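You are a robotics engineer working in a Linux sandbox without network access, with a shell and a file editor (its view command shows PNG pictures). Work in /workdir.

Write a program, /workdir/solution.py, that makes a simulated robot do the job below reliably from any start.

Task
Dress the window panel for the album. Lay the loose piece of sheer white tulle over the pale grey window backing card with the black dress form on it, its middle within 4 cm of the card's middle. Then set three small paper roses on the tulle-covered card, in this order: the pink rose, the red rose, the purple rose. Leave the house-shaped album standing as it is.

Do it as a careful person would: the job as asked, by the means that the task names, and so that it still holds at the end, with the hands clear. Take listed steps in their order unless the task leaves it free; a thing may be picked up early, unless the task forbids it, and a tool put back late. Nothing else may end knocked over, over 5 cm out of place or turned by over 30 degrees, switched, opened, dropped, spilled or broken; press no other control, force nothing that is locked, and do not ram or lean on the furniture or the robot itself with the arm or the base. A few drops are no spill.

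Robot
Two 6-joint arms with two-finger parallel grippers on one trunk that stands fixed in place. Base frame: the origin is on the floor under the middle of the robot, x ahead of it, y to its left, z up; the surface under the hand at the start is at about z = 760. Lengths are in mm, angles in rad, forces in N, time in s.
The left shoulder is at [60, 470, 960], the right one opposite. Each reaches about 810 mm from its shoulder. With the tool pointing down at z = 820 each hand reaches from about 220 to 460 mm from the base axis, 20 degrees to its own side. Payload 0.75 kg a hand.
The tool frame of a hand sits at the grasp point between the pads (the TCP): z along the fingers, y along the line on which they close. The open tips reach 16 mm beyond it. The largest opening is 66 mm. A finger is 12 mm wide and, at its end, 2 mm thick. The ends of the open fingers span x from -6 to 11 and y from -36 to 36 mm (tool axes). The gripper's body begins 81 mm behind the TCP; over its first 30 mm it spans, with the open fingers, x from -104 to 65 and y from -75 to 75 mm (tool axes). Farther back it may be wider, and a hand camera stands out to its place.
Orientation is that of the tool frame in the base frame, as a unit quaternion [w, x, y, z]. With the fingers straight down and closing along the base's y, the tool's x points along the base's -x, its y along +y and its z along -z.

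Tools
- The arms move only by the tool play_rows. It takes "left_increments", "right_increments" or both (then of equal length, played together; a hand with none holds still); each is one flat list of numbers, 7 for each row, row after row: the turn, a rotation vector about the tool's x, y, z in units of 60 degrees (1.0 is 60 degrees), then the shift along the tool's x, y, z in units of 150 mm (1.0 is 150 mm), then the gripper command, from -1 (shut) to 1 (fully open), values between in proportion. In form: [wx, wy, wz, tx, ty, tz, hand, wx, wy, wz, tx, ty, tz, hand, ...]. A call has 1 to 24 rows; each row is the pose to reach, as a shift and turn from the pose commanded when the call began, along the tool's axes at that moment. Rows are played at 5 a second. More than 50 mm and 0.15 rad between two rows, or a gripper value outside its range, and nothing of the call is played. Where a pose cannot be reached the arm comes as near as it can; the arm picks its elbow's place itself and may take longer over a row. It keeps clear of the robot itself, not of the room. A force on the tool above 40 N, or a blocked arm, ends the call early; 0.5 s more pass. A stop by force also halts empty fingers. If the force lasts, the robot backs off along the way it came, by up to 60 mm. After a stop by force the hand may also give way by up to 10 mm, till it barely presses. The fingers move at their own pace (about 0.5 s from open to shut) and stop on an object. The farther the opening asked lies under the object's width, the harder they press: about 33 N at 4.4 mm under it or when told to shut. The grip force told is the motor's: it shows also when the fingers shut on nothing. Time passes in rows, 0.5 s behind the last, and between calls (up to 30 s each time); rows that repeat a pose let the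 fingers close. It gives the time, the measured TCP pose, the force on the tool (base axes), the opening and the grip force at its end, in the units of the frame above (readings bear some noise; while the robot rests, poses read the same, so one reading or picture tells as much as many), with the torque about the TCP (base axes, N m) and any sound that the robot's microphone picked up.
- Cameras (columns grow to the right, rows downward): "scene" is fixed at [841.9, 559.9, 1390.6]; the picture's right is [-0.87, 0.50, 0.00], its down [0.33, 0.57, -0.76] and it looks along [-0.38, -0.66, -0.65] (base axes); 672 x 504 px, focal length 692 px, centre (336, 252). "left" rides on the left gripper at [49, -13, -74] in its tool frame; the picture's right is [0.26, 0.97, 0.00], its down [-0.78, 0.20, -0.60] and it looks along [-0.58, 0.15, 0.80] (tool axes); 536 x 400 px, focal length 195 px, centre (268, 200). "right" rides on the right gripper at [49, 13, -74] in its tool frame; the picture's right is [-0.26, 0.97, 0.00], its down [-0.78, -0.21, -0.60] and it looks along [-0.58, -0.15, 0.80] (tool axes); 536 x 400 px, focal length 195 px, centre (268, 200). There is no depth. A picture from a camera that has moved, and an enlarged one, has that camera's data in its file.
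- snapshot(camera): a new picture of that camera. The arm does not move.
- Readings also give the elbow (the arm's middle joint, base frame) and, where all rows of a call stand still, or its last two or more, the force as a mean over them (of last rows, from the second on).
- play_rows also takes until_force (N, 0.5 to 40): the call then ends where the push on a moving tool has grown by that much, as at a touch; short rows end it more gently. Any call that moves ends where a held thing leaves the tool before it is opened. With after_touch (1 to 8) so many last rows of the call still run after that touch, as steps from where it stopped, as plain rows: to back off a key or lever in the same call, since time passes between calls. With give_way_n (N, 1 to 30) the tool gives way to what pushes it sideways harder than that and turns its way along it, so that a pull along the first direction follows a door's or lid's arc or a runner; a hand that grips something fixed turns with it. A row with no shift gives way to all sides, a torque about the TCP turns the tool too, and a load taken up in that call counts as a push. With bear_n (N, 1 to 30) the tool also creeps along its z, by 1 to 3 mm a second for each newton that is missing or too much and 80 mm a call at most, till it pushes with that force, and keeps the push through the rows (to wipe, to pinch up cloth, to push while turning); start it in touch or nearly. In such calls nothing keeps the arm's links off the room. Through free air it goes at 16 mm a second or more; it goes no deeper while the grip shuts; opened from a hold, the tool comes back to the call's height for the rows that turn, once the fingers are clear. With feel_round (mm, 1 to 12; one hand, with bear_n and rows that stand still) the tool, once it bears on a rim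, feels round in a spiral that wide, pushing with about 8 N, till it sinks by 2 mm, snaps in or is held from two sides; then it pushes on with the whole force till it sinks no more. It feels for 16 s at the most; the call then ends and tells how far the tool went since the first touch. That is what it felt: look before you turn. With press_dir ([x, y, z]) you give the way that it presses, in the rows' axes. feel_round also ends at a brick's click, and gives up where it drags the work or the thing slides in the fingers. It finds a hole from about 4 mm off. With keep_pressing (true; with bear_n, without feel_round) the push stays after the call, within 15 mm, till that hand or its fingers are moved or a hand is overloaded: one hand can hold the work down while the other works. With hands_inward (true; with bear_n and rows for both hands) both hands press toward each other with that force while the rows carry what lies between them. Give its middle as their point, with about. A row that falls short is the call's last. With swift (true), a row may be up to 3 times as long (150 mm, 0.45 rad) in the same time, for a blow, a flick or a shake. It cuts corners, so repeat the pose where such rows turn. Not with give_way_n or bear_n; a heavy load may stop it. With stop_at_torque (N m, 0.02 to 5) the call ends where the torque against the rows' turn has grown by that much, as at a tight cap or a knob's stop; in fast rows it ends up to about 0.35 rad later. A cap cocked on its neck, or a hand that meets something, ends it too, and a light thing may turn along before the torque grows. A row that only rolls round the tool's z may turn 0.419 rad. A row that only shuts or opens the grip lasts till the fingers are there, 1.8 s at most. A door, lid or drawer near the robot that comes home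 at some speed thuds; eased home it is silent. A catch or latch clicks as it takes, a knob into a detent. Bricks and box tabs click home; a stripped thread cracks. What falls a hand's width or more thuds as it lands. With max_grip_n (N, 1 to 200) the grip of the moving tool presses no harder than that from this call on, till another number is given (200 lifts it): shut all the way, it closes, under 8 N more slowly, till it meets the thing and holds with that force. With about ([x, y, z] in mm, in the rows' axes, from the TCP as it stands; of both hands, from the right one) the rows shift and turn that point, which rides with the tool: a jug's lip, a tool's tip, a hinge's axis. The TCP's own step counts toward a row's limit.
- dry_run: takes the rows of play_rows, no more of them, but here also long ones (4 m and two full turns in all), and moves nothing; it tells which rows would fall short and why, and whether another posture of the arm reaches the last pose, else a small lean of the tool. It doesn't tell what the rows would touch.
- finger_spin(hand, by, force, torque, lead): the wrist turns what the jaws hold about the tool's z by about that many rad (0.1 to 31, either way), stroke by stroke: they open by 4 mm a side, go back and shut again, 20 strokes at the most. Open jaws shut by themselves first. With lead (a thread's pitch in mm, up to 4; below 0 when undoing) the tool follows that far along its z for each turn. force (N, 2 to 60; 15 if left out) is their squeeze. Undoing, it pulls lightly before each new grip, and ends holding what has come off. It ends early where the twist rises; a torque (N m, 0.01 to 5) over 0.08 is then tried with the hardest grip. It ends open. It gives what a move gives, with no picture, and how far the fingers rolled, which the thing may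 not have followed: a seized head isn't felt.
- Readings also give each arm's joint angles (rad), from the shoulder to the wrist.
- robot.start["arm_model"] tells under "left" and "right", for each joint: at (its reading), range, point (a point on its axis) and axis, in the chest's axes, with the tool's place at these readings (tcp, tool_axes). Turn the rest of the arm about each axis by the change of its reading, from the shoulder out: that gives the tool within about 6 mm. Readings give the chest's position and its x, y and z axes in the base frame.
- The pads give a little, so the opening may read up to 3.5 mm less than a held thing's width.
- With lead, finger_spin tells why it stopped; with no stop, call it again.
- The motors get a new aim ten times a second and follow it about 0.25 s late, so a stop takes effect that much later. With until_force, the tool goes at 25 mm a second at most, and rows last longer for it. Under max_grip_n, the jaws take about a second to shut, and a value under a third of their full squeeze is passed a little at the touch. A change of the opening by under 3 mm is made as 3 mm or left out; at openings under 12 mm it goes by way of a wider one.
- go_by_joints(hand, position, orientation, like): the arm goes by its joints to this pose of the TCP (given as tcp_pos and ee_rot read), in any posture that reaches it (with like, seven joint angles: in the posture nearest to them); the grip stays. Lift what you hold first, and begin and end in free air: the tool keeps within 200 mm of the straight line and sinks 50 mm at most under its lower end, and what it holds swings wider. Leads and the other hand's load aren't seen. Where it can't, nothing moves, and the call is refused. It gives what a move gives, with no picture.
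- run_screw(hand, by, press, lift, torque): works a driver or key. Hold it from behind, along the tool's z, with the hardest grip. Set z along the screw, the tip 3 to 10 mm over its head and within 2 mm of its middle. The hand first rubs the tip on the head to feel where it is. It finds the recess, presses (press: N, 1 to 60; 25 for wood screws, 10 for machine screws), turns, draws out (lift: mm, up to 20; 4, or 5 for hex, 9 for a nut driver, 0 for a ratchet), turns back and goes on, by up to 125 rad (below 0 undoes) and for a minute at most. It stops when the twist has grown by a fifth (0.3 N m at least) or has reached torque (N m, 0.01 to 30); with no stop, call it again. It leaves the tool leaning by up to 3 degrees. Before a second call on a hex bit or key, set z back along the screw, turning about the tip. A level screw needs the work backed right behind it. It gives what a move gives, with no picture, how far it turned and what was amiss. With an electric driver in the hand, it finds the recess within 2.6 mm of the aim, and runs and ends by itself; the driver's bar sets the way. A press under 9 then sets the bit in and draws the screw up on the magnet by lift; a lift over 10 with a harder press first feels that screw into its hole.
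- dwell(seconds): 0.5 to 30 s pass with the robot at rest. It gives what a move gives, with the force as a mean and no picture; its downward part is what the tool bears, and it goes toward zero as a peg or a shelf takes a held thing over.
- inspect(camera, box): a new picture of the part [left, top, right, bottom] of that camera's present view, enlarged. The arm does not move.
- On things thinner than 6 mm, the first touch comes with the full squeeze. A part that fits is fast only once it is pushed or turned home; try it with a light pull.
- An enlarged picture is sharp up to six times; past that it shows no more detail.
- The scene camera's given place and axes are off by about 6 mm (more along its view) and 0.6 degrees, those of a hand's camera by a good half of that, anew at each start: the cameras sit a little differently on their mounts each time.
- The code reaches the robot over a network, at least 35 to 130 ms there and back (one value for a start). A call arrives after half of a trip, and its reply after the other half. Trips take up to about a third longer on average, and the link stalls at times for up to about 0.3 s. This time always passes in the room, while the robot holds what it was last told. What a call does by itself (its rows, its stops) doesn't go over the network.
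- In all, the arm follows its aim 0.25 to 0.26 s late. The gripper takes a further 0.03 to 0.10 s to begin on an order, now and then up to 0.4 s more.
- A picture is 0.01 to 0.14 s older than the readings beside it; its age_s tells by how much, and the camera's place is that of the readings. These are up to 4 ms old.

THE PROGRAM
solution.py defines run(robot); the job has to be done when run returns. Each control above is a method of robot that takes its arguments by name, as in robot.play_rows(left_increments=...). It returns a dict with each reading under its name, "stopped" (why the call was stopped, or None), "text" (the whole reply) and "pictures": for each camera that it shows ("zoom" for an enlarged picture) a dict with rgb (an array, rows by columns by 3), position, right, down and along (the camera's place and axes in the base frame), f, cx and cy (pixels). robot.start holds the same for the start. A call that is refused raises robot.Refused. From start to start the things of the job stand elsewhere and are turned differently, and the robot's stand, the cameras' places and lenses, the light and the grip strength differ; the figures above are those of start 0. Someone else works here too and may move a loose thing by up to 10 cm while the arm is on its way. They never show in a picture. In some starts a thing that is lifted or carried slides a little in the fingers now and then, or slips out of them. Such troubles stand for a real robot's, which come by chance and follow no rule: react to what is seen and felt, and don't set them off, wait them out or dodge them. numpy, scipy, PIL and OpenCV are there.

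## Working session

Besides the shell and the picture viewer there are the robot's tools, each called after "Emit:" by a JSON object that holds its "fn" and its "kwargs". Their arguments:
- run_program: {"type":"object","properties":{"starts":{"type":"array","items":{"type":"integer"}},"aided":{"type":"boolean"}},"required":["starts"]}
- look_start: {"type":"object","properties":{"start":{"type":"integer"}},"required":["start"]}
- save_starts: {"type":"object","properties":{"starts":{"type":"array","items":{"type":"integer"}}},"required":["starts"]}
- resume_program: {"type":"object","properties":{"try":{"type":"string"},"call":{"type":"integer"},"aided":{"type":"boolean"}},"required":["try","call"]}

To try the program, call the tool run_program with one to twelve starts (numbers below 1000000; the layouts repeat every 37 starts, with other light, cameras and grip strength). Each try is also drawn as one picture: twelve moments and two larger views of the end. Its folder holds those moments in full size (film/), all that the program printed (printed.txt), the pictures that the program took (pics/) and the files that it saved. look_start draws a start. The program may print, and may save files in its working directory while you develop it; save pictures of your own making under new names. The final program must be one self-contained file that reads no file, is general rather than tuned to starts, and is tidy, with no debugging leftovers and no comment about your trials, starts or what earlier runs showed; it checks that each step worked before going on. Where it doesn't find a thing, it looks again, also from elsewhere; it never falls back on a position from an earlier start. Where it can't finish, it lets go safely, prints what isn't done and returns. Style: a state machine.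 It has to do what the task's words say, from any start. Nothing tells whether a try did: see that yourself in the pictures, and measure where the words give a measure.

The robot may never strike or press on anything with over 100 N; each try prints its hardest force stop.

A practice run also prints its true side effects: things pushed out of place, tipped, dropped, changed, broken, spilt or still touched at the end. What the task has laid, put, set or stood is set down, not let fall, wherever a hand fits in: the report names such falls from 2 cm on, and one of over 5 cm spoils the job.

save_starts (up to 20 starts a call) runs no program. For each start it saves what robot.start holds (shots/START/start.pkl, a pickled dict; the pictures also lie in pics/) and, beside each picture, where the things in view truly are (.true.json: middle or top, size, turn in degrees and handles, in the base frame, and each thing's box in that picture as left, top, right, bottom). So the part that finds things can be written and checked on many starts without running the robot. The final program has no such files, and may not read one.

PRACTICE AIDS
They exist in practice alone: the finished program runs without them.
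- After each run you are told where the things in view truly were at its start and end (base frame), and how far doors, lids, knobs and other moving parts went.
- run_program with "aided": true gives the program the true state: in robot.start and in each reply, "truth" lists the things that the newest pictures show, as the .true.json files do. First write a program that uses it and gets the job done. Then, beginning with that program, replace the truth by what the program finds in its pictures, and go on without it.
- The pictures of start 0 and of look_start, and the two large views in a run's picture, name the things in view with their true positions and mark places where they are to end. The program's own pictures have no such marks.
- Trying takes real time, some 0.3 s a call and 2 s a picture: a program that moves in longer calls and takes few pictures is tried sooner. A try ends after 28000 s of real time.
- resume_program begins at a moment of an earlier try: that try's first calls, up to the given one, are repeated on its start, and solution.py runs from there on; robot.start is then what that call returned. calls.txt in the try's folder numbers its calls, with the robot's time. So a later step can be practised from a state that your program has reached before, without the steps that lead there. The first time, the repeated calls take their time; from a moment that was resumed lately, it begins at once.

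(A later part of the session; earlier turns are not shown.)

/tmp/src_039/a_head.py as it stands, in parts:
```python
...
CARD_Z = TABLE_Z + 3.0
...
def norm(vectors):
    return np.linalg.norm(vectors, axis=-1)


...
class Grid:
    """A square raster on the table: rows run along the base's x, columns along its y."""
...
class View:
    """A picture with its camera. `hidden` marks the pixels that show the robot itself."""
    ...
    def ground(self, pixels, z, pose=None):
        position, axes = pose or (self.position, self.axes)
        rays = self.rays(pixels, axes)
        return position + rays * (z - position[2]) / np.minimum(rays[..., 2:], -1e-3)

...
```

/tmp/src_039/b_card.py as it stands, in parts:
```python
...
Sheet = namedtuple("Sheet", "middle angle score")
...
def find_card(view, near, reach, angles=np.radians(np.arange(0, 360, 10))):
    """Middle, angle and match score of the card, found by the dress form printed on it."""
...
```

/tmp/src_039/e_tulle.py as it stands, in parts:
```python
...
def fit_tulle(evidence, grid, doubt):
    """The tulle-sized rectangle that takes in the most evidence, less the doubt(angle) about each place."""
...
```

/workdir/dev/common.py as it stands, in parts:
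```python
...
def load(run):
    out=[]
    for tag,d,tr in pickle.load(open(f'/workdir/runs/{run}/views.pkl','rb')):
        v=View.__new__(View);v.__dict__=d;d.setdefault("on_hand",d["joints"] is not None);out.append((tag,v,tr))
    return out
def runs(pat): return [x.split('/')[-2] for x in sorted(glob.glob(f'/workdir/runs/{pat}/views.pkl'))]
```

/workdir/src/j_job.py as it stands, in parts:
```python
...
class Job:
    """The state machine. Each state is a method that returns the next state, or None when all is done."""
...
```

```bash
cd /workdir && cat src/h_eyes.py src/i_plan.py; cat dev/devlog.py dev/mont.py
```

```text
# ---------------------------------------------------------------- cameras and their calibration

def tip_corners(opening):
    """The fingertips' corners that stand out most in a hand picture, in the tool frame."""
    return np.array([TIP + [TIP_HALF_WIDTH, side * (opening / 2 + 1.2), 0] for side in (-1, 1)])


def find_tip_corners(view, expected):
    """Pixels of the two dark fingertips' corners, or None unless both stand against something bright."""
    grey = cv2.resize(blur(view.rgb.mean(axis=2), 0.5), None, fx=3, fy=3, interpolation=cv2.INTER_CUBIC)
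    corners = []
    for side, pixel in zip((-1, 1), expected):
        left, top = np.int32(3 * (pixel - 18))
        crop = grey[top:top + 108, left:left + 108]
        dark, bright = np.percentile(crop, [1, 80])
        if bright < 110 or dark > 0.45 * bright:
            return None
        finger = cv2.morphologyEx(np.uint8(crop < (dark + bright) / 2), cv2.MORPH_OPEN, disc(2))
        count, labels, stats, _ = cv2.connectedComponentsWithStats(finger)
        if count < 2:
            return None
        rows, cols = np.nonzero(labels == 1 + stats[1:, cv2.CC_STAT_AREA].argmax())
        apex = np.argmax(-rows - 0.6 * side * cols)
        if not (3 < rows[apex] < 104 and 3 < cols[apex] < 104):
            return None
        corners.append((np.array([left + cols[apex], top + rows[apex]]) - 1) / 3)
    return np.array(corners)


class Eyes:
    """Takes pictures, and fits the errors of joints and cameras so that all pictures agree on the table."""

    JOINTS, MOUNT_TURN, MOUNT_SHIFT = slice(0, 6), slice(6, 9), slice(9, 12)
    SCENE_TURN, SCENE_SHIFT = slice(12, 15), slice(15, 18)
    SPREAD = np.r_[np.radians([1.2, 1, 1, 4, 2.5, 4]), [0.006] * 3, [3.0] * 3, [0.01] * 3, [7.0] * 3]

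    def __init__(self, robot, arm):
        self.robot, self.arm = robot, arm
        self.errors = np.zeros(len(self.SPREAD))
        self.card_sightings = []
        self.tip_sightings = []
        self.ties = []
        self.overview = self.adopt(robot.start["pictures"]["scene"])

    def mount(self, errors):
        position, axes = self.arm.mount
        return position + errors[self.MOUNT_SHIFT], turn(errors[self.MOUNT_TURN]) @ axes

    def camera_pose(self, view, errors):
        if not view.on_hand:
            return view.stated[0] + errors[self.SCENE_SHIFT], turn(errors[self.SCENE_TURN]) @ view.stated[1]
        position, axes = self.arm.linkage.pose(view.joints + errors[self.JOINTS])
        offset, mount_axes = self.mount(errors)
        return position + axes @ offset, axes @ mount_axes

    def adopt(self, picture, on_hand=False):
        view = View(picture)
        view.stated, view.on_hand = (view.position, view.axes), on_hand
        view.joints, view.opening = self.arm.joints, self.arm.opening
        if on_hand:
            axes = view.axes @ self.arm.mount[1].T
            view.joints = self.arm.linkage.joints(view.position - axes @ self.arm.mount[0], axes)
        return self.correct(view)

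    def correct(self, view):
        view.position, view.axes = self.camera_pose(view, self.errors)
        view.hidden = self.fingers_in(view) if view.on_hand else self.hand_in(view)
        return view

    def hand_in(self, view):
        position, axes = self.arm.linkage.pose(view.joints + self.errors[self.JOINTS])
        pixels = np.clip(view.project(position + hand_skin(view.opening + 10) @ axes.T), -1e4, 1e4)
        return grow(cv2.fillConvexPoly(np.zeros(view.rgb.shape[:2], np.uint8), cv2.convexHull(np.int32(pixels)), 1), 8)

    def fingers_in(self, view):
        mask = np.zeros(view.rgb.shape[:2], np.uint8)
        for side in (-1, 1):
            edges = np.array([[8.5, 0, 16], [20, 36, -40], [-22, 0, -50], [-4, 0, 16]]) + [0, view.opening / 2, 0]
            apex, outer, inner, heel = view.project(edges * [1, side, 1], self.mount(self.errors))
            outer, inner = apex + 5 * (outer - apex), heel + 5 * (inner - heel)
            cv2.fillPoly(mask, [np.int32([apex, outer, outer + [0, 900], inner, heel])], 1)
        return grow(mask, 3 if self.tip_sightings else 10)

    def hand(self):
        return self.adopt(self.robot.snapshot(camera=self.arm.side)["pictures"][self.arm.side], on_hand=True)

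    def scene(self):
        return self.adopt(self.robot.snapshot(camera="scene")["pictures"]["scene"])

    def zoom(self, xy, radius):
        """An enlarged scene picture that takes in this radius (mm) round a spot of the table."""
        overview, spot = self.correct(self.overview), at_height(xy, TABLE_Z)
        size = np.array(overview.rgb.shape[1::-1], float)
        half = size * np.clip(overview.focal * radius / norm(spot - overview.position) / size[1], 1 / 12, 0.49)
        middle = np.clip(overview.project(spot), half, size - half)
        box = [int(edge) for edge in np.r_[middle - half, middle + half]]
        return self.adopt(self.robot.inspect(camera="scene", box=box)["pictures"]["zoom"])

    def misfit(self, errors):
        poses = {view: self.camera_pose(view, errors) for view in {view for tie in self.ties for view in tie[:2]}}
        read, corrected = (self.arm.linkage.pose(self.arm.joints + error)[0] for error in (0, errors[self.JOINTS]))
        parts = [np.tile(corrected - read, 4) / 10]
        for first, second, pixels_a, pixels_b, tolerance in self.ties:
            gap = first.ground(pixels_a, TABLE_Z + 1.3, poses[first]) - second.ground(pixels_b, TABLE_Z + 1.3, poses[second])
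            parts.append(gap[:, :2].ravel() / tolerance)
        for view, pixels in self.tip_sightings:
            parts.append((view.project(tip_corners(view.opening), self.mount(errors)) - pixels).ravel() / 0.7)
        return np.concatenate(parts)

    def refit(self):
        self.errors = robust_fit(self.misfit, self.errors, self.SPREAD)
        self.arm.joint_error = self.errors[self.JOINTS]
        for view, _ in self.card_sightings:
            self.correct(view)

    @property
    def scene_is_tied(self):
        return not all(view.on_hand for view, _ in self.card_sightings)

    def tie_by_fingertips(self, view):
        pixels = find_tip_corners(view, view.project(tip_corners(view.opening), self.mount(self.errors)))
        if pixels is not None:
            self.tip_sightings.append((view, pixels))

    def tie_by_card(self, view, card):
        """Refit roughly, so that this view shows the card where the first one does. Gives the card's place."""
        seen = find_card(self.correct(view), card.middle, 60, card.angle + np.radians([-10, 0, 10]))
        if seen.score < CARD_MATCH - 0.06:
            return card
        marks = seen.middle + np.array([[35, FORM_OFFSET], [-25, FORM_OFFSET]]) @ plane_turn(seen.angle).T
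        self.card_sightings.append((view, view.project(at_height(marks, CARD_Z))))
        first, first_pixels = self.card_sightings[0]
        self.ties = [(first, other, first_pixels, pixels, 3.0) for other, pixels in self.card_sightings[1:]]
        self.refit()
        return find_card(view, seen.middle, 60, seen.angle + np.radians([-5, 0, 5]))

    def tie_by_texture(self, centre):
        """Refit on ever more and finer matches between the views; gives the number of them that agree."""
        views = [view for view, _ in self.card_sightings]
        for half, reach, sigma, tolerance in ((130, 11, 3.0, 3.0), (200, 7, 2.0, 1.5), (200, 4, 1.5, 1.0)):
            grid = Grid(centre, half, 1.25)
            textures = [table_texture(view, grid, sigma) for view in views]
            ties = []
            for a in range(len(views)):
                for b in range(a):
                    spots_a, spots_b = common_spots(textures[a], textures[b], grid, reach)
                    if len(spots_a) >= 6:
                        keep = np.unique(np.linspace(0, len(spots_a) - 1, 16).astype(int))
                        ties.append((views[a], views[b], views[a].project(spots_a[keep]), views[b].project(spots_b[keep]), tolerance))
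            if not ties:
                return 0
            self.ties = ties
            self.refit()
        return int((np.abs(self.misfit(self.errors)) < 1.5).sum()) // 2


# ---------------------------------------------------------------- keeping clear

STAND_CORNER = np.array([180.0, 600.0, 833.0])
ARM_FOOT = np.array([85.0, 980.0])
UNSEEN_AIR = np.array([690.0, 1100.0])
CLEAR_Z = 1030.0
CARRY_Z = TABLE_Z + 31
FREE_VIEW = np.radians(9)
UNSAFE = 25.0


def hand_skin(opening):
    """Points on the fingers, the gripper's body and its camera, in the tool frame."""
    depths = np.linspace(-16, 200, 19)
    thickness = np.interp(depths, [-16, 55, 111], [7, 20, 35])
    width = np.interp(depths, [-16, 55, 111, 200], [opening / 2 + 3, opening / 2 + 40, opening / 2 + 42, 35])
    points = [np.c_[2 + a * thickness, b * width, -depths] for a in (-1, 1) for b in (-1, 1)]
    bulges = ((-104, -95), (-104, -125), (-70, -85), (42, -66), (62, -70), (68, -88))
    return np.vstack(points + [[(x, y, z) for y in (-28, 28) for x, z in bulges]])


def outside(excess):
    """Signed distance from a box, given by how much points exceed each of its bounds."""
    return norm(np.maximum(excess, 0)) + np.minimum(excess.max(axis=-1), 0)


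def rest(arm):
    """Straight up, over everything on the table, and aside."""
    arm.move(arm.stance.at(max(CLEAR_Z, arm.stance.height)), Stance(arm.linkage.shoulder[:2] + [270, 0], CLEAR_Z, 0.0, 0.0))


class Planner:
    """Rates stances and ways by the joints' ranges and by the room left to the robot's stand and to tall things.

    The cameras don't cover the air high over the far part of the table, so that counts as taken.
    """

    def __init__(self, arm):
        self.arm = arm
        self.skin = hand_skin(44)
        self.tall_things = cKDTree(np.zeros((1, 3)))

    def avoid(self, clouds):
        points = without_strays(np.vstack([np.zeros((0, 3)), *clouds]))
        self.tall_things = cKDTree(np.vstack([np.zeros((1, 3)), points[points[:, 0] > STAND_CORNER[0] + 30]]))

    def cost(self, stance):
        linkage = self.arm.linkage
        position, axes = stance.pose()
        joints = linkage.joints(position, axes)
        _, dip, elbow, fore_roll, bend, roll = joints - self.arm.joint_error
        if not (-1.8 < dip < -0.19 and 0.35 < elbow < 2.8 and abs(fore_roll) < 1.9 and 0.25 < bend < 2.1 and abs(roll) < 2.95):
            return np.inf
        hand = position + self.skin @ axes.T
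        to_stand = outside(np.c_[hand[:, 0], np.abs(hand[:, 1]), hand[:, 2]] - STAND_CORNER)
        out_and_up = np.c_[self.arm.distance(hand[:, :2]), hand[:, 2]]
        own_room = min(to_stand.min(), outside(out_and_up - ARM_FOOT).min())
        if own_room < 10:
            return np.inf
        forearm = np.linspace(linkage.elbow(joints), position - linkage.hand * axes[:, 2], 6)
        room = min(self.tall_things.query(hand)[0].min(), self.tall_things.query(forearm)[0].min() - 35,
                   outside(UNSEEN_AIR - out_and_up).min())
        crowding = (max(0, 30 - own_room) / 10) ** 2 + (max(0, 70 - room) / 20) ** 2
        return crowding + (max(0, 0.75 - elbow) / 0.3) ** 2 + (max(0, 0.5 - bend) / 0.2) ** 2 + (fore_roll / 1.2) ** 2

    def way_cost(self, *stances):
        steps = [step for begin, end in zip(stances, stances[1:]) for step in self.arm.line(begin, end, 35)]
        return max(self.cost(step) for step in steps)

    def best_pair(self, takes, puts, mismatch):
        """Of (dislike, stance) options to take a thing and to put it down, the best two with a safe way between."""
        takes, puts = ([(cost, stance) for dislike, stance in options if np.isfinite(cost := dislike + self.cost(stance))]
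                       for options in (takes, puts))
        pairs = sorted(((a + b + mismatch(take, put), take, put) for a, take in takes for b, put in puts), key=lambda pair: pair[0])
        best, least = None, UNSAFE
        for cost, take, put in pairs[:60]:
            if cost < least and (total := cost + 0.5 * self.way_cost(take.at(CARRY_Z), put.at(CARRY_Z))) < least:
                best, least = (take, put), total
        note("  pair", least, best and np.degrees([best[0][2:], best[1][2:]]).ravel())
        return best

    def viewpoint(self, spot, height, heading, lean):
        """A stance, like the one asked for, from which the fingers leave the hand camera a free view of the spot."""
        options = []
        for tilt in np.radians(np.arange(0, 41, 5)):
            ahead, _, above = tool_axes(0, tilt) @ (self.arm.mount[0] - TIP)
            for off_middle in np.radians([0, 12, 24]):
                setback = ahead + (above + height - TABLE_Z) * np.tan(tilt + FREE_VIEW + off_middle)
                for swing in np.radians(np.arange(-180, 180, 20)):
                    dislike = 2 * swing ** 2 + 6 * (tilt - lean) ** 2 + 30 * off_middle ** 2
                    options.append((dislike, Stance(spot - setback * toward(heading + swing), height, heading + swing, tilt)))
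        best, least = None, UNSAFE
        for dislike, stance in sorted(options, key=lambda option: option[0]):
            if dislike < least and (cost := dislike + self.cost(stance)) < least:
                best, least = stance, cost
        return best

    def travel(self, goal):
        """Rise, cross over as low as is safe, and come down to the goal."""
        here = self.arm.stance
        lowest = max(min(here.height, goal.height), TABLE_Z + (50 if norm(goal.place - here.place) > 15 else 0))
        ways = [(here.at(max(level, here.height)), goal.at(max(level, goal.height)), goal)
                for level in (lowest, max(here.height, goal.height, TABLE_Z + 120), CLEAR_Z)]
        costs = [self.way_cost(*way) + 0.3 * rank for rank, way in enumerate(ways)]
        return min(costs) < UNSAFE and self.arm.move(*ways[int(np.argmin(costs))])


import pickle
np.set_printoptions(precision=1,suppress=True,linewidth=200)
_LOG=open('log.txt','w');_KEEP=[];_LEADS=[];_ST=[''];_TR=[None];_JOB=[]
def _f(x):
    if isinstance(x,(float,np.floating)):return round(float(x),2)
    if isinstance(x,np.ndarray):return np.round(x.astype(float),1).tolist()
    if isinstance(x,(list,tuple)):return [_f(y) for y in x]
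    if isinstance(x,dict):return {k:_f(v) for k,v in x.items()}
    return x
def note(*a):
    if a[0]=='STATE':_ST[0]=a[1]
    print(*[_f(x) for x in a],file=_LOG,flush=True)
def _truth(tr):
    o=[]
    for t in tr or []:
        if t['name']=='tulle piece':
            C=np.array(t['own_corners']);d=C[0]+C[3]-C[1]-C[2];o.insert(0,'tulle %s top %.0f open %.2f rot %.0f'%(t['centre'],t['top_z'],t['lies_open'],np.degrees(np.arctan2(-d[0],d[1]))))
        if t['name']=='paper rose':o.append('rose %s/%s'%(t['centre'],t['tilt']))
        if t['name']=='window backing' and 'centre' in t:o.append('card %s'%t['centre'][:2])
    return '; '.join(o).replace('.0','')
def peek():
    if _TR[0] is not None:_JOB[0].eyes.hand()
    return ''
class _Spy:
    def __init__(s,r): s.r=r;s.start=r.start;s.Refused=r.Refused;s.said=''
    def __getattr__(s,n):
        def f(**k):
            r=getattr(s.r,n)(**k)
            if n in('snapshot','inspect') and 'truth' in r:
                _TR[0]=r['truth'];t=_truth(r['truth'])
                if t!=s.said:s.said=t;note('    TRUE',t)
            return r
        return f
_adopt=Eyes.adopt
def _adopt2(s,p,on_hand=False):
    v=_adopt(s,p,on_hand);_KEEP.append((_ST[0]+('' if on_hand else '_z'),s,v,_TR[0]));return v
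Eyes.adopt=_adopt2
_ll=Arm.learn_leads
def _ll2(s,before):
    _LEADS.append((s.side,before,s.joints,s.linkage.joints(*s.aim),s.share,s.planned));_ll(s,before)
Arm.learn_leads=_ll2
def run(robot):
    _JOB.append(Job(_Spy(robot)))
    try:_JOB[0].run()
    finally:
        pickle.dump([(tag,E.correct(v).__dict__,tr) for tag,E,v,tr in _KEEP],open('views.pkl','wb'));pickle.dump(_LEADS,open('leads.pkl','wb'))
import sys
from PIL import Image,ImageDraw
d=sys.argv[1];names=sys.argv[3:];cols=int(sys.argv[2]);W=1400//cols;H=W*3//4
m=Image.new('RGB',(W*cols,H*((len(names)+cols-1)//cols)))
import glob
for i,n in enumerate(names):
    f=sorted(glob.glob(f'/workdir/runs/{d}/pics/{n}*.png'))[0]
    a=Image.open(f).convert('RGB').resize((W,H),Image.LANCZOS);ImageDraw.Draw(a).text((3,3),n,fill=(255,255,0));m.paste(a,(i%cols*W,i//cols*H))
m.save('/workdir/dev/m2.png')
```

```bash
cd /workdir && python dev/mont.py 039_start133 3 004 027 029 032 034 037 039 041 045 047 049 052
```

```text
(no output)
```

View /workdir/dev/m2.png

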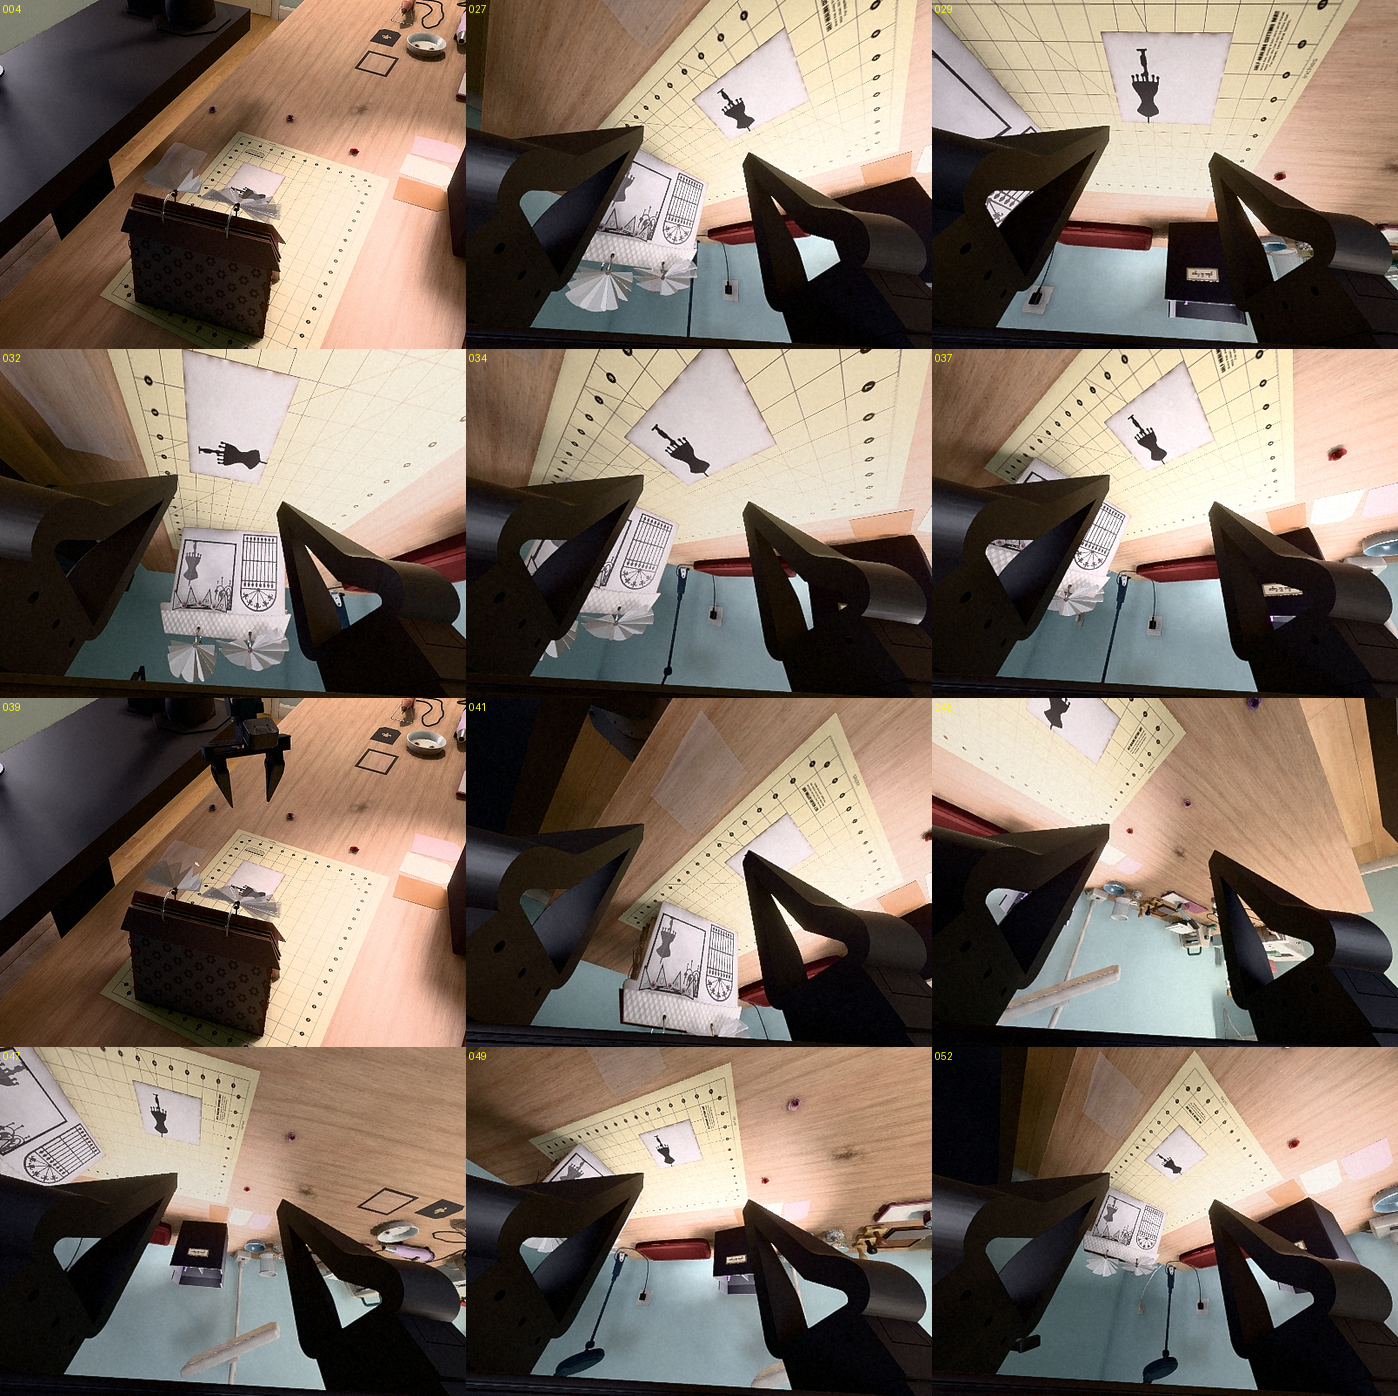

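```bash
cd /workdir && cat > dev/x8.py <<'EOF'

_lt=Job.locate_tulle
def _lt2(s):
    _lt(s);return None
_lt2.__name__='locate_tulle'
Job.locate_tulle=_lt2
EOF
sh dev/build.sh dev/x8.py; cat dev/brief.py dev/t_ev2.py; cat src/b_card.py | head -80; grep -n "def tints" -A12 src/*.py
```

```text
import sys,glob,re
for f in sorted(glob.glob(f'/workdir/runs/{sys.argv[1]}/log.txt')):
    out=[];errs=[]
    for l in open(f):
        w=l.split();l=l.strip()
        if w[0]=='STATE':out.append({'clear_the_view':'','look_around':'LA','calibrate':'CAL','search_tulle':'ST','locate_tulle':'LT','pinch_tulle':'PT','lay_tulle':'LAY','sort_roses':'SORT','find_rose':'FIND','pick_rose':'PICK','set_rose':'SET','check_panel':'CHK','choose_step':'','check_roses':'CHK','check_tulle':'CT'}.get(w[1],w[1]))
        elif w[0]=='cal':out.append('(%s %s)'%(w[1],w[4][0]))
        elif w[0]=='tall':out.append('t%s/%s'%(w[1],w[3].split('.')[0]))
        elif w[0]=='pinch':out.append('(%s z%s)'%(w[1],w[2]))
        elif w[0]=='tulle':out.append('(s%s d%s)'%(w[4][:-1],w[-1].split('.')[0]))
        elif w[0]=='grip':out.append('g%s'%w[1])
        elif w[0]=='release':out.append('r%s'%w[2])
        elif w[0]=='rose?':out.append('?')
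        elif w[0]=='halted':out.append('HALT[%s]'%l.split("', '")[-1][:90])
        elif w[0]=='mv':errs.append(eval(re.search(r'err (\[.*?\])',l).group(1)))
        elif w[0]=='NB':out.append(l)
    pr=open(f.replace('log.txt','printed.txt')).read().strip()
    print(f.split('/')[-2],' '.join(out),'| maxerr',[round(max(abs(e[i]) for e in errs)) for i in range(3)],pr[-400:],'\n')
from common import *
import re
rows=[]
for r in [r for p in sys.argv[1:] for r in runs(p)]:
    L=load(r);cal=[v for t,v,_ in L if t.startswith('calibrate')][-2:]
    if cal[-1].on_hand:cal=cal[-1:]
    c0=find_card(cal[0],cal[0].ground(cal[0].centre,CARD_Z)[:2],250);bare=Glance(cal,c0)
    tc=[t for _,_,tr in L for t in tr or [] if t['name']=='window backing' and 'centre' in t]
    if not tc:continue
    off=c0.middle-tc[0]['centre'][:2];o=[];last=None
    for i,(t,v,tr) in enumerate(L):
        if t not in('locate_tulle','check_panel','check_roses','check_tulle') or norm(v.position-cal[0].position)>15:continue
        V=[x[1] for x in L[i:i+len(cal)]]
        T=[x for x in tr if x['name']=='tulle piece']
        if not T or len(V)<len(cal) or V[-1].on_hand!=cal[-1].on_hand:continue
        p=T[0]['centre'][:2]+off
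        if norm(p-c0.middle)>110 or len(o)>13:continue
        c=find_card(V[0],c0.middle,60,c0.angle+np.radians([-10,0,10]));c=c if c.score>CARD_MATCH else c0
        g=Grid(p,190,1.5);free=np.all([norm(g.xy-x['centre'][:2]-off)>ROSE_WIDTH for x in tr if x['name']=='paper rose'],axis=0)
        s=refit_tulle(change_evidence(bare,Glance(V,c),g)*free*(norm(g.xy-c0.middle)<115),g,Sheet(c.middle,c.angle,0))
        o.append('%d>%d(e%d s%.1f)'%(norm(p-c.middle),norm(s.middle-c.middle),norm(s.middle-p),s.score));rows.append((norm(p-c.middle),norm(s.middle-c.middle),norm(s.middle-p),s.score))
    bad=[x for x,row in zip(o,rows[-len(o):]) if row[2]>14 or row[3]<0.7]
    if bad:print(r,' '.join(bad))
R=np.array(rows);print(len(R),np.percentile(R[:,2],[50,80,95,100]))


# ---------------------------------------------------------------- finding the card

CARD_MATCH = 0.86
FORM_OFFSET = -22.7
FORM_PROFILE = [(46, 1.1), (37, 1.3), (31, 12.5), (28, 13.5), (22, 10), (15, 7), (10, 8), (3, 12.5),
                (-5, 14), (-8, 14), (-8.1, 2.2), (-33, 2.2), (-33.1, 5), (-35, 5)]

Sheet = namedtuple("Sheet", "middle angle score")


def depth_inside(places, sheet, size):
    """How far places lie inside the edge of a rectangular sheet; below zero they are outside."""
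    return (size / 2 - np.abs((places - sheet.middle) @ plane_turn(sheet.angle))).min(axis=-1)


def ink_on(colours, step):
    """How much darker than the paper round it each place is."""
    grey = colours.mean(axis=2)
    paper = cv2.morphologyEx(grey, cv2.MORPH_CLOSE, disc(20 / step))
    return (paper - grey) / (paper + 20)


def drawn(outline, angle, half, step):
    """A filled outline (mm), turned by the angle, on a raster of the given half size."""
    size = 2 * int(half / step) + 1
    cells = np.asarray(outline, float) @ plane_turn(angle).T / step + size // 2
    canvas = np.zeros((3 * size, 3 * size), np.float32)
    cv2.fillPoly(canvas, [np.int32(np.round((3 * cells[:, ::-1] + 1) * 16))], 1.0, shift=4)
    return cv2.resize(canvas, (size, size), interpolation=cv2.INTER_AREA)


def rectangle(size):
    return np.array([[1, 1], [1, -1], [-1, -1], [-1, 1]]) * np.asarray(size) / 2


def correlate(image, kernel):
    return cv2.filter2D(np.float32(image), -1, np.float32(kernel), borderType=cv2.BORDER_CONSTANT)


def masked_match(image, valid, pattern, window, noise, least_seen):
    """Normalised correlation with the pattern, over the valid part of its window."""
    weight = np.float32(valid)
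    count = np.maximum(correlate(weight, window), 1.0)
    mean_image = correlate(weight * image, window) / count
    mean_pattern = correlate(weight, window * pattern) / count
    cross = correlate(weight * image, window * pattern) / count - mean_image * mean_pattern
    spread_image = np.maximum(correlate(weight * image ** 2, window) / count - mean_image ** 2, 0)
    spread_pattern = np.maximum(correlate(weight, window * pattern ** 2) / count - mean_pattern ** 2, 1e-4)
    score = cross / np.sqrt((spread_image + noise ** 2) * spread_pattern)
    seen = np.minimum(count / window.sum(), correlate(weight, window * pattern) / (window * pattern).sum())
    return np.where(seen > least_seen, score, 0.0)


def find_card(view, near, reach, angles=np.radians(np.arange(0, 360, 10))):
    """Middle, angle and match score of the card, found by the dress form printed on it."""
    form = [(u, FORM_OFFSET + v) for u, v in FORM_PROFILE]
    form += [(u, FORM_OFFSET - v) for u, v in reversed(FORM_PROFILE)]
    surround = rectangle([88, 66]) + [0, FORM_OFFSET + 4]
    best = Sheet(np.asarray(near, float)[:2], 0.0, 0.0)
    for step, half in ((3.0, reach + 80), (1.0, 110)):
        grid = Grid(best.middle, half, step)
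        colours, valid, _ = view.from_above(grid, CARD_Z)
        ink = blur(ink_on(colours, step), 1.0)
        best = best._replace(score=0.0)
        for angle in angles:
            pattern = blur(drawn(form, angle, 75, step), 1.0)
            score = masked_match(ink, valid, pattern, drawn(surround, angle, 75, step), 0.06, 0.55)
            cell = np.unravel_index(score.argmax(), score.shape)
            if score[cell] > best.score:
                best = Sheet(grid.place(cell), wrap(angle), float(score[cell]))
        angles = best.angle + np.radians(np.add.outer([0, 180], np.arange(-7.5, 8, 1.5))).ravel()
    return best
src/d_rose.py:10:def tints(colours):
src/d_rose.py-11-    """How magenta and how warm colours are, whatever their brightness."""
src/d_rose.py-12-    red, green, blue = np.moveaxis(np.log(colours + 10.0), -1, 0)
src/d_rose.py-13-    return (red + blue) / 2 - green, red - blue
src/d_rose.py-14-
src/d_rose.py-15-
src/d_rose.py-16-def clear_of(grid, blossoms, radius):
src/d_rose.py-17-    return np.all([norm(grid.xy - blossom.place) > radius for blossom in blossoms], axis=0)
src/d_rose.py-18-
src/d_rose.py-19-
src/d_rose.py-20-def find_blossoms(view, near, reach, surface=TABLE_Z):
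src/d_rose.py-21-    """Rose-sized spots that are more magenta than the table round them, the strongest first.
src/d_rose.py-22-
```

Emit:
{"fn": "run_program", "kwargs": {"starts": [133], "aided": true}}

```text
start 133: the program ran to its end; ended at 71 s after 36 calls; force stops 0; side effects: none; picture: runs/040_start133/film.png
truly, at the start (base frame, mm): tulle piece middle [304.0, 17.0, 763.0], its own corners [[258.0, 71.0, 760.0], [266.0, -36.0, 760.0], [348.0, -36.0, 760.0], [340.0, 71.0, 760.0]], 100% lying open; window backing top [467.0, 22.0, 763.0], turned -92.0 degrees; paper rose middle [445.0, 264.0, 764.0], turned 136.0 degrees; paper rose middle [611.0, 216.0, 764.0], turned -11.0 degrees; paper rose middle [272.0, 211.0, 764.0], turned 149.0 degrees; mini album middle [512.0, -246.0, 866.0], turned -160.0 degrees; small tulle bow middle [461.0, -214.0, 969.0], its own corners [[482.0, -200.0, 995.0], [462.0, -207.0, 999.0], [438.0, -212.0, 994.0], [492.0, -198.0, 987.0]], 23% lying open; small tulle bow knot middle [462.0, -218.0, 954.0], turned to -0.0 degrees (shut 0.0, open 188.0); large tulle bow knot middle [548.0, -203.0, 954.0], turned to -0.1 degrees (shut 0.0, open 188.0); album cover middle [502.0, -194.0, 860.0], turned to 24.8 degrees (shut 0.0, open 255.0); large tulle bow middle [549.0, -193.0, 956.0], its own corners [[492.0, -205.0, 946.0], [560.0, -187.0, 978.0], [575.0, -180.0, 924.0], [601.0, -180.0, 932.0]], 34% lying open; flowered album page middle [510.0, -230.0, 850.0], turned to 9.6 degrees (shut 0.0, open 255.0); striped album page middle [512.0, -224.0, 847.0], turned to 8.4 degrees (shut 0.0, open 255.0); dotted album page middle [513.0, -247.0, 850.0], turned to 2.7 degrees (shut 0.0, open 255.0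); window backing middle [467.0, 22.0, 762.0], turned -90.0 degrees; craft mat top [527.0, -68.0, 761.0], turned -90.0 degrees
truly, at the end (base frame, mm): tulle piece middle [304.0, 17.0, 763.0], its own corners [[258.0, 71.0, 760.0], [266.0, -36.0, 760.0], [348.0, -36.0, 760.0], [340.0, 71.0, 760.0]], 100% lying open; window backing top [467.0, 22.0, 763.0], turned -92.0 degrees; paper rose middle [445.0, 264.0, 764.0], turned 136.0 degrees; paper rose middle [611.0, 216.0, 764.0], turned -11.0 degrees; paper rose middle [272.0, 211.0, 764.0], turned 149.0 degrees; mini album middle [512.0, -246.0, 866.0], turned -160.0 degrees; album twine middle [410.0, -269.0, 861.0]; small tulle bow middle [461.0, -214.0, 969.0], its own corners [[482.0, -200.0, 995.0], [462.0, -207.0, 999.0], [438.0, -212.0, 994.0], [492.0, -198.0, 987.0]], 23% lying open; small tulle bow knot middle [462.0, -218.0, 954.0], turned to -0.0 degrees (shut 0.0, open 188.0); dotted album page middle [513.0, -247.0, 850.0], turned to 2.7 degrees (shut 0.0, open 255.0); large tulle bow knot middle [548.0, -203.0, 954.0], turned to -0.1 degrees (shut 0.0, open 188.0); flowered album page middle [510.0, -230.0, 850.0], turned to 9.6 degrees (shut 0.0, open 255.0); striped album page middle [512.0, -224.0, 847.0], turned to 8.4 degrees (shut 0.0, open 255.0); large tulle bow middle [549.0, -193.0, 956.0], its own corners [[492.0, -205.0, 946.0], [560.0, -187.0, 978.0], [575.0, -180.0, 924.0], [601.0, -180.0, 932.0]], 34% lying open; album cover middle [502.0, -194.0, 860.0], turned to 24.8 degrees (shut 0.0, open 255.0); window frame middle [554.0, 605.0, 761.0], turned -93.0 degrees
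truly, parts that move: small tulle bow knot turns from 0 (shut) to 188 (open) degrees: -0 at the start, -0 to -0 on the way, -0 at the end; large tulle bow knot turns from 0 (shut) to 188 (open) degrees: -0.1 at the start, -0.1 to -0.1 on the way, -0.1 at the end; album cover turns from 0 (shut) to 255 (open) degrees: 24.8 at the start, 24.8 to 24.8 on the way, 24.8 at the end; flowered album page turns from 0 (shut) to 255 (open) degrees: 9.6 at the start, 9.6 to 9.6 on the way, 9.6 at the end; striped album page turns from 0 (shut) to 255 (open) degrees: 8.4 at the start, 8.4 to 8.4 on the way, 8.4 at the end; dotted album page turns from 0 (shut) to 255 (open) degrees: 2.7 at the start, 2.7 to 2.7 on the way, 2.7 at the end
```

```bash
cd /workdir && grep -v ' mv\|^mv' runs/040_start133/log.txt | cut -c1-200 | tail -20; cat dev/common.py
```

```text
STATE clear_the_view
    TRUE tulle [304, 17, 763] top 766 open 10 rot 4; rose [445, 264, 764]/0; rose [611, 216, 764]/0; rose [272, 211, 764]/0
  first [[772.0, 557.0], 0.42, 0.68] [[613.7, 219.0], [447.6, 269.5], [273.5, 217.3], [450.0, 0.0]]
STATE look_around
    TRUE tulle [304, 17, 763] top 766 open 10 rot 4; rose [445, 264, 764]/0; rose [611, 216, 764]/0; rose [272, 211, 764]/0; card [467, 22]
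STATE calibrate
  tall 18 approach -55.04
cal 372 8 8 True [-0.8, 0.3, -0.4, 0.8, -0.2, -1.2] [4.6, 0.8, -6.2]
  tall 20 approach -47.74
  card [[[467.0, 20.0], -0.03, 0.94], [[391.0, -16.0], 0.0, 0.8]] [[468.0, 21.0], 0.0, 0.94]
STATE search_tulle
  tulle? [[303.0, 16.0], 0.09, 0.57]
STATE locate_tulle
  tulle [[304.5, 16.0], 0.09, 0.48] expected [303.0, 16.0] off card 162.55
import sys,glob,pickle,json,time
sys.path.insert(0,'/workdir/dev')
exec(compile(''.join(open(f).read() for f in sorted(glob.glob('/workdir/src/*.py'))),'sol','exec'))
from mont import mont
np.set_printoptions(precision=2,suppress=True,linewidth=170)
def things(s):
    T={}
    for c in ['scene','left','right']:
        for t in json.load(open(f'/workdir/shots/{s}/pics/000_{c}.true.json'))['things']:
            T[(t['name'],tuple(t.get('centre',t.get('top'))))]=t
    return T
def start(s): return pickle.load(open(f'/workdir/shots/{s}/start.pkl','rb'))
STARTS=sorted(int(x.split('/')[-1]) for x in glob.glob('/workdir/shots/*'))
def show(im):
    im=np.uint8(np.clip(im,0,255));im=im[::-1,::-1]
    return (im[...,::-1] if im.ndim==3 else cv2.cvtColor(im.copy(),cv2.COLOR_GRAY2BGR)).copy()
def load(run):
    out=[]
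    for tag,d,tr in pickle.load(open(f'/workdir/runs/{run}/views.pkl','rb')):
        v=View.__new__(View);v.__dict__=d;d.setdefault("on_hand",d["joints"] is not None);out.append((tag,v,tr))
    return out
def runs(pat): return [x.split('/')[-2] for x in sorted(glob.glob(f'/workdir/runs/{pat}/views.pkl'))]
```

```bash
cd /workdir && ls runs/*/views.pkl | wc -l && nproc && cat > dev/t_out.py <<'EOF'
from common import *
cases=[]
for r in runs('*'):
    try:L=load(r)
    except Exception as e:continue
    idx=[i for i,(t,v,tr) in enumerate(L) if t=='locate_tulle']
    cal=[v for t,v,_ in L if t=='calibrate']
    if not idx or not cal:continue
    c0=find_card(cal[-1],cal[-1].ground(cal[-1].centre,CARD_Z)[:2],250)
    tc=[t for _,_,tr in L for t in tr or [] if t['name']=='window backing' and 'centre' in t]
    if not tc or c0.score<0.86:continue
    off=c0.middle-tc[0]['centre'][:2]
    pan=[v for t,v,_ in L if t=='look_around'][:6]+[v for t,v,_ in L if t=='search_tulle_z'][:1]
    n=0
    for i in idx:
        T=[x for x in L[i][2] or [] if x['name']=='tulle piece']
        if not T:continue
        p=T[0]['centre'][:2]+off
        if norm(p-c0.middle)<135 or n>=3:continue
        V=[L[i][1]]+([L[i+1][1]] if i+1<len(L) and L[i+1][0]=='locate_tulle_z' else [])
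        cases.append((r,n,[v.__dict__ for v in V],[v.__dict__ for v in pan] if n==0 else [],tuple(c0),p));n+=1
pickle.dump(cases,open('/tmp/outline_cases.pkl','wb'));print(len(cases))
EOF
python dev/t_out.py
```

```text
87
2Traceback (most recent call last):
  File "/workdir/dev/t_out.py", line 1, in <module>
    from common import *
  File "/workdir/dev/common.py", line 4, in <module>
    from mont import mont
  File "/workdir/dev/mont.py", line 3, in <module>
    d=sys.argv[1];names=sys.argv[3:];cols=int(sys.argv[2]);W=1400//cols;H=W*3//4
      ~~~~~~~~^^^
IndexError: list index out of range
```

```bash
cd /workdir && sed -i '/from mont import mont/d' dev/common.py && python dev/t_out.py && cat > dev/t_out2.py <<'EOF'
from common import *
def mk(d):
    v=View.__new__(View);v.__dict__=d;return v
CASES=[(r,n,[mk(d) for d in V],[mk(d) for d in P],Sheet(*c),p) for r,n,V,P,c,p in pickle.load(open('/tmp/outline_cases.pkl','rb'))]
def scores(ev,V,c,p,half=190,step=1.5,centre=None):
    g=Grid(p if centre is None else centre,half,step);e=ev(V,g,c);d=norm(g.xy-p)
    t=fit_tulle(e,g,lambda a:9.0*(d>25));f=fit_tulle(e,g,lambda a:9.0*((d<45)|(g.xy[...,0]<180)))
    return t.score,norm(t.middle-p),f.score
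def test(ev,verbose=False):
    A=[];B=[]
    for r,n,V,P,c,p in CASES:
        a=scores(ev,V,c,p);A.append(a)
        b=scores(ev,P,c,p,380,2.0,c.middle) if P else None
        if b:B.append(b)
        if verbose and (a[0]<0.58 or a[2]>0.3 or (b and b[0]-b[2]<0.2)):print(r,n,np.array(a),[round(scores(ev,[v],c,p)[0],2) for v in V],b and np.array(b))
    A=np.array(A);B=np.array(B)
    print('true',np.percentile(A[:,0],[0,2,10,50]),'err',np.percentile(A[:,1],[50,90,100]),'false',np.percentile(A[:,2],[50,90,98,100]))
    print('search true',np.percentile(B[:,0],[0,2,10,50]),'false',np.percentile(B[:,2],[50,90,98,100]),'margin',np.percentile(B[:,0]-B[:,2],[0,2,10,50]))
if __name__=='__main__':test(outline_evidence,True)
EOF
python dev/t_out2.py
```

```text
113
013_start14 0 [0.73 1.5  0.41] [0.7, 0.76] [0.68 2.   0.38]
013_start18 0 [0.7  2.12 0.32] [0.7] [0.55 1.41 0.35]
013_start18 1 [ 0.03 21.84  0.28] [0.03] None
013_start5 0 [0.67 0.   0.31] [0.64, 0.67] [0.68 1.41 0.46]
013_start5 1 [0.46 1.5  0.46] [0.04, 0.46] None
013_start5 2 [0.69 2.12 0.31] [0.64, 0.69] None
017_start13 0 [0.7  0.   0.36] [0.69, 0.71] [0.69 1.41 0.41]
017_start5 0 [0.68 1.5  0.34] [0.65, 0.68] [0.67 1.41 0.47]
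017_start6 0 [0.72 2.12 0.39] [0.69, 0.74] [0.72 1.41 0.46]
017_start7 0 [0.68 2.12 0.42] [0.64, 0.74] [0.66 2.   0.38]
018_start18 0 [0.7  0.   0.33] [0.7] [0.54 1.41 0.36]
018_start49 0 [0.78 0.   0.4 ] [0.78, 0.78] [0.78 1.41 0.46]
018_start51 0 [0.7  2.12 0.4 ] [0.7, 0.76] [0.68 2.   0.36]
018_start57 0 [0.58 1.5  0.34] [0.53, 0.62] [0.56 1.41 0.4 ]
018_start61 0 [0.71 0.   0.38] [0.69, 0.72] [0.69 1.41 0.4 ]
018_start63 0 [0.67 0.   0.34] [0.65, 0.7] [0.66 1.41 0.49]
019_start18 0 [0.71 1.5  0.34] [0.71] [0.54 1.41 0.36]
019_start32 0 [0.5  2.12 0.3 ] [0.48, 0.51] [0.5  0.   0.43]
019_start45 0 [0.75 0.   0.37] [0.74, 0.76] [0.74 1.41 0.53]
019_start48 0 [0.67 0.   0.38] [0.65, 0.7] [0.66 1.41 0.48]
019_start67 0 [0.71 1.5  0.36] [0.71] [0.67 1.41 0.47]
019_start72 0 [0.6  0.   0.35] [0.56, 0.64] [0.58 1.41 0.45]
019_start72 1 [0.63 0.   0.35] [0.59, 0.68] None
024_start40 0 [0.69 1.5  0.34] [0.65, 0.72] [0.65 1.41 0.4 ]
024_start41 0 [0.78 1.5  0.41] [0.78, 0.79] [0.78 1.41 0.42]
024_start41 1 [0.76 2.12 0.41] [0.79, 0.74] None
024_start46 0 [0.63 0.   0.33] [0.6, 0.67] [0.62 1.41 0.37]
024_start46 1 [0.64 1.5  0.34] [0.62, 0.66] None
024_start46 2 [0.67 1.5  0.34] [0.63, 0.7] None
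024_start47 0 [0.69 1.5  0.32] [0.67, 0.71] [0.69 1.41 0.36]
025_start0 0 [0.74 1.5  0.38] [0.72, 0.76] [0.73 1.41 0.47]
025_start0 1 [0.72 1.5  0.38] [0.71, 0.74] None
025_start0 2 [0.74 1.5  0.38] [0.71, 0.76] None
025_start1 0 [0.72 1.5  0.34] [0.72, 0.73] [0.72 1.41 0.41]
025_start1 1 [0.71 1.5  0.34] [0.7, 0.71] None
025_start1 2 [0.76 0.   0.35] [0.68, 0.77] None
025_start3 0 [0.77 0.   0.38] [0.76, 0.79] [0.76 1.41 0.42]
025_start3 1 [0.74 1.5  0.38] [0.73, 0.75] None
025_start3 2 [0.78 1.5  0.39] [0.63, 0.78] None
026_start0 0 [0.73 0.   0.39] [0.71, 0.76] [0.73 1.41 0.46]
026_start0 1 [0.76 1.5  0.38] [0.74, 0.78] None
026_start1 0 [0.73 0.   0.34] [0.72, 0.73] [0.72 1.41 0.41]
026_start1 1 [0.7  3.   0.34] [0.7, 0.69] None
026_start1 2 [0.68 1.5  0.35] [0.66, 0.69] None
026_start3 0 [0.77 0.   0.39] [0.76, 0.79] [0.76 1.41 0.42]
026_start46 0 [0.64 0.   0.33] [0.6, 0.67] [0.62 1.41 0.37]
026_start46 1 [0.65 0.   0.33] [0.62, 0.68] None
026_start57 0 [0.58 1.5  0.33] [0.54, 0.62] [0.56 1.41 0.4 ]
026_start57 1 [0.58 3.35 0.33] [0.54, 0.62] None
026_start72 0 [0.6  1.5  0.34] [0.56, 0.64] [0.58 1.41 0.44]
027_start101 0 [0.74 0.   0.38] [0.72, 0.77] [0.73 1.41 0.43]
027_start90 0 [0.83 0.   0.39] [0.83, 0.82] [0.83 1.41 0.52]
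027_start90 1 [0.75 3.   0.39] [0.75, 0.75] None
027_start91 0 [0.72 1.5  0.35] [0.71, 0.73] [0.7  3.16 0.46]
027_start93 0 [0.71 1.5  0.37] [0.67, 0.76] [0.7  1.41 0.45]
027_start96 0 [0.65 1.5  0.38] [0.61, 0.7] [0.63 1.41 0.42]
027_start97 0 [0.75 0.   0.38] [0.72, 0.78] [0.74 1.41 0.37]
027_start97 1 [0.71 1.5  0.37] [0.68, 0.75] None
027_start97 2 [0.53 4.5  0.38] [0.56, 0.53] None
027_start99 0 [0.69 1.5  0.35] [0.69, 0.08] [0.71 1.41 0.45]
027_start99 1 [0.7  2.12 0.36] [0.7, 0.09] None
030_start0 0 [0.74 1.5  0.38] [0.72, 0.76] [0.73 1.41 0.46]
030_start0 1 [0.65 6.   0.38] [0.64, 0.66] None
030_start0 2 [0.63 4.5  0.38] [0.61, 0.65] None
030_start1 0 [0.73 0.   0.34] [0.72, 0.73] [0.72 1.41 0.41]
030_start1 1 [0.7  1.5  0.34] [0.69, 0.72] None
030_start102 0 [0.82 1.5  0.42] [0.81, 0.83] [0.82 1.41 0.55]
030_start103 0 [0.61 2.12 0.37] [0.55, 0.66] [0.6  1.41 0.51]
030_start3 0 [0.77 0.   0.38] [0.75, 0.79] [0.76 1.41 0.42]
030_start4 0 [0.73 1.5  0.38] [0.72, 0.75] [0.72 1.41 0.46]
031_start102 0 [0.82 0.   0.42] [0.81, 0.83] [0.82 1.41 0.55]
031_start4 0 [0.73 0.   0.38] [0.72, 0.75] [0.72 1.41 0.47]
031_start4 1 [0.61 4.5  0.37] [0.57, 0.66] None
031_start4 2 [0.57 6.   0.38] [0.56, 0.62] None
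032_start102 0 [0.81 1.5  0.42] [0.82, 0.83] [0.82 1.41 0.54]
032_start4 0 [0.74 0.   0.38] [0.72, 0.75] [0.72 1.41 0.46]
032_start4 1 [0.67 3.   0.38] [0.65, 0.71] None
034_start121 0 [0.77 1.5  0.37] [0.74, 0.79] [0.75 1.41 0.41]
034_start125 0 [0.68 1.5  0.35] [0.67, 0.73] [0.65 2.   0.33]
034_start126 0 [0.59 1.5  0.31] [0.55, 0.62] [0.57 1.41 0.34]
034_start126 1 [0.53 2.12 0.31] [0.49, 0.57] None
034_start126 2 [0.46 1.5  0.31] [0.42, 0.5] None
035_start0 0 [0.73 0.   0.39] [0.72, 0.76] [0.73 1.41 0.46]
035_start0 1 [0.82 1.5  0.38] [0.57, 0.85] None
035_start0 2 [0.51 3.35 0.35] [0.58, 0.46] None
035_start126 0 [0.59 0.   0.31] [0.55, 0.62] [0.57 1.41 0.34]
035_start126 1 [0.62 1.5  0.31] [0.53, 0.62] None
035_start126 2 [0.56 2.12 0.26] [0.5, 0.46] None
035_start4 0 [0.73 1.5  0.38] [0.72, 0.75] [0.72 1.41 0.46]
035_start4 1 [0.69 1.5  0.38] [0.61, 0.66] None
035_start4 2 [0.57 1.5  0.34] [0.52, 0.48] None
035_start46 0 [0.64 1.5  0.33] [0.61, 0.67] [0.62 1.41 0.38]
035_start46 1 [0.61 0.   0.33] [0.53, 0.57] None
035_start46 2 [0.53 2.12 0.31] [0.51, 0.61] None
035_start97 0 [0.75 0.   0.38] [0.72, 0.78] [0.74 1.41 0.37]
035_start97 1 [0.76 0.   0.38] [0.65, 0.77] None
035_start97 2 [0.76 0.   0.35] [0.66, 0.76] None
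036_start0 0 [0.73 0.   0.39] [0.71, 0.76] [0.73 1.41 0.46]
036_start126 0 [0.58 1.5  0.31] [0.55, 0.62] [0.57 1.41 0.34]
036_start4 0 [0.73 0.   0.38] [0.72, 0.75] [0.73 1.41 0.47]
036_start46 0 [0.64 0.   0.33] [0.61, 0.67] [0.62 1.41 0.38]
036_start97 0 [0.75 2.12 0.38] [0.73, 0.78] [0.74 1.41 0.37]
038_start102 0 [0.82 1.5  0.42] [0.82, 0.83] [0.82 1.41 0.55]
038_start102 1 [0.64 2.12 0.42] [0.65, 0.65] None
038_start102 2 [0.66 7.65 0.42] [0.7, 0.65] None
038_start103 0 [0.61 1.5  0.37] [0.56, 0.67] [0.6  1.41 0.51]
038_start103 1 [0.54 3.   0.37] [0.52, 0.57] None
038_start7 0 [0.68 1.5  0.42] [0.63, 0.73] [0.65 0.   0.39]
038_start91 0 [0.72 2.12 0.35] [0.72, 0.73] [0.7  1.41 0.46]
038_start91 1 [0.76 2.12 0.35] [0.75, 0.76] None
038_start91 2 [0.7  2.12 0.32] [0.72, 0.56] None
040_start133 0 [0.48 1.5  0.42] [0.66, 0.48] [0.57 3.16 0.37]
true [0.03 0.47 0.57 0.7 ] err [ 1.5   3.   21.84] false [0.37 0.41 0.42 0.46]
search true [0.5  0.54 0.57 0.7 ] false [0.42 0.51 0.55 0.55] margin [0.07 0.09 0.17 0.26]
```

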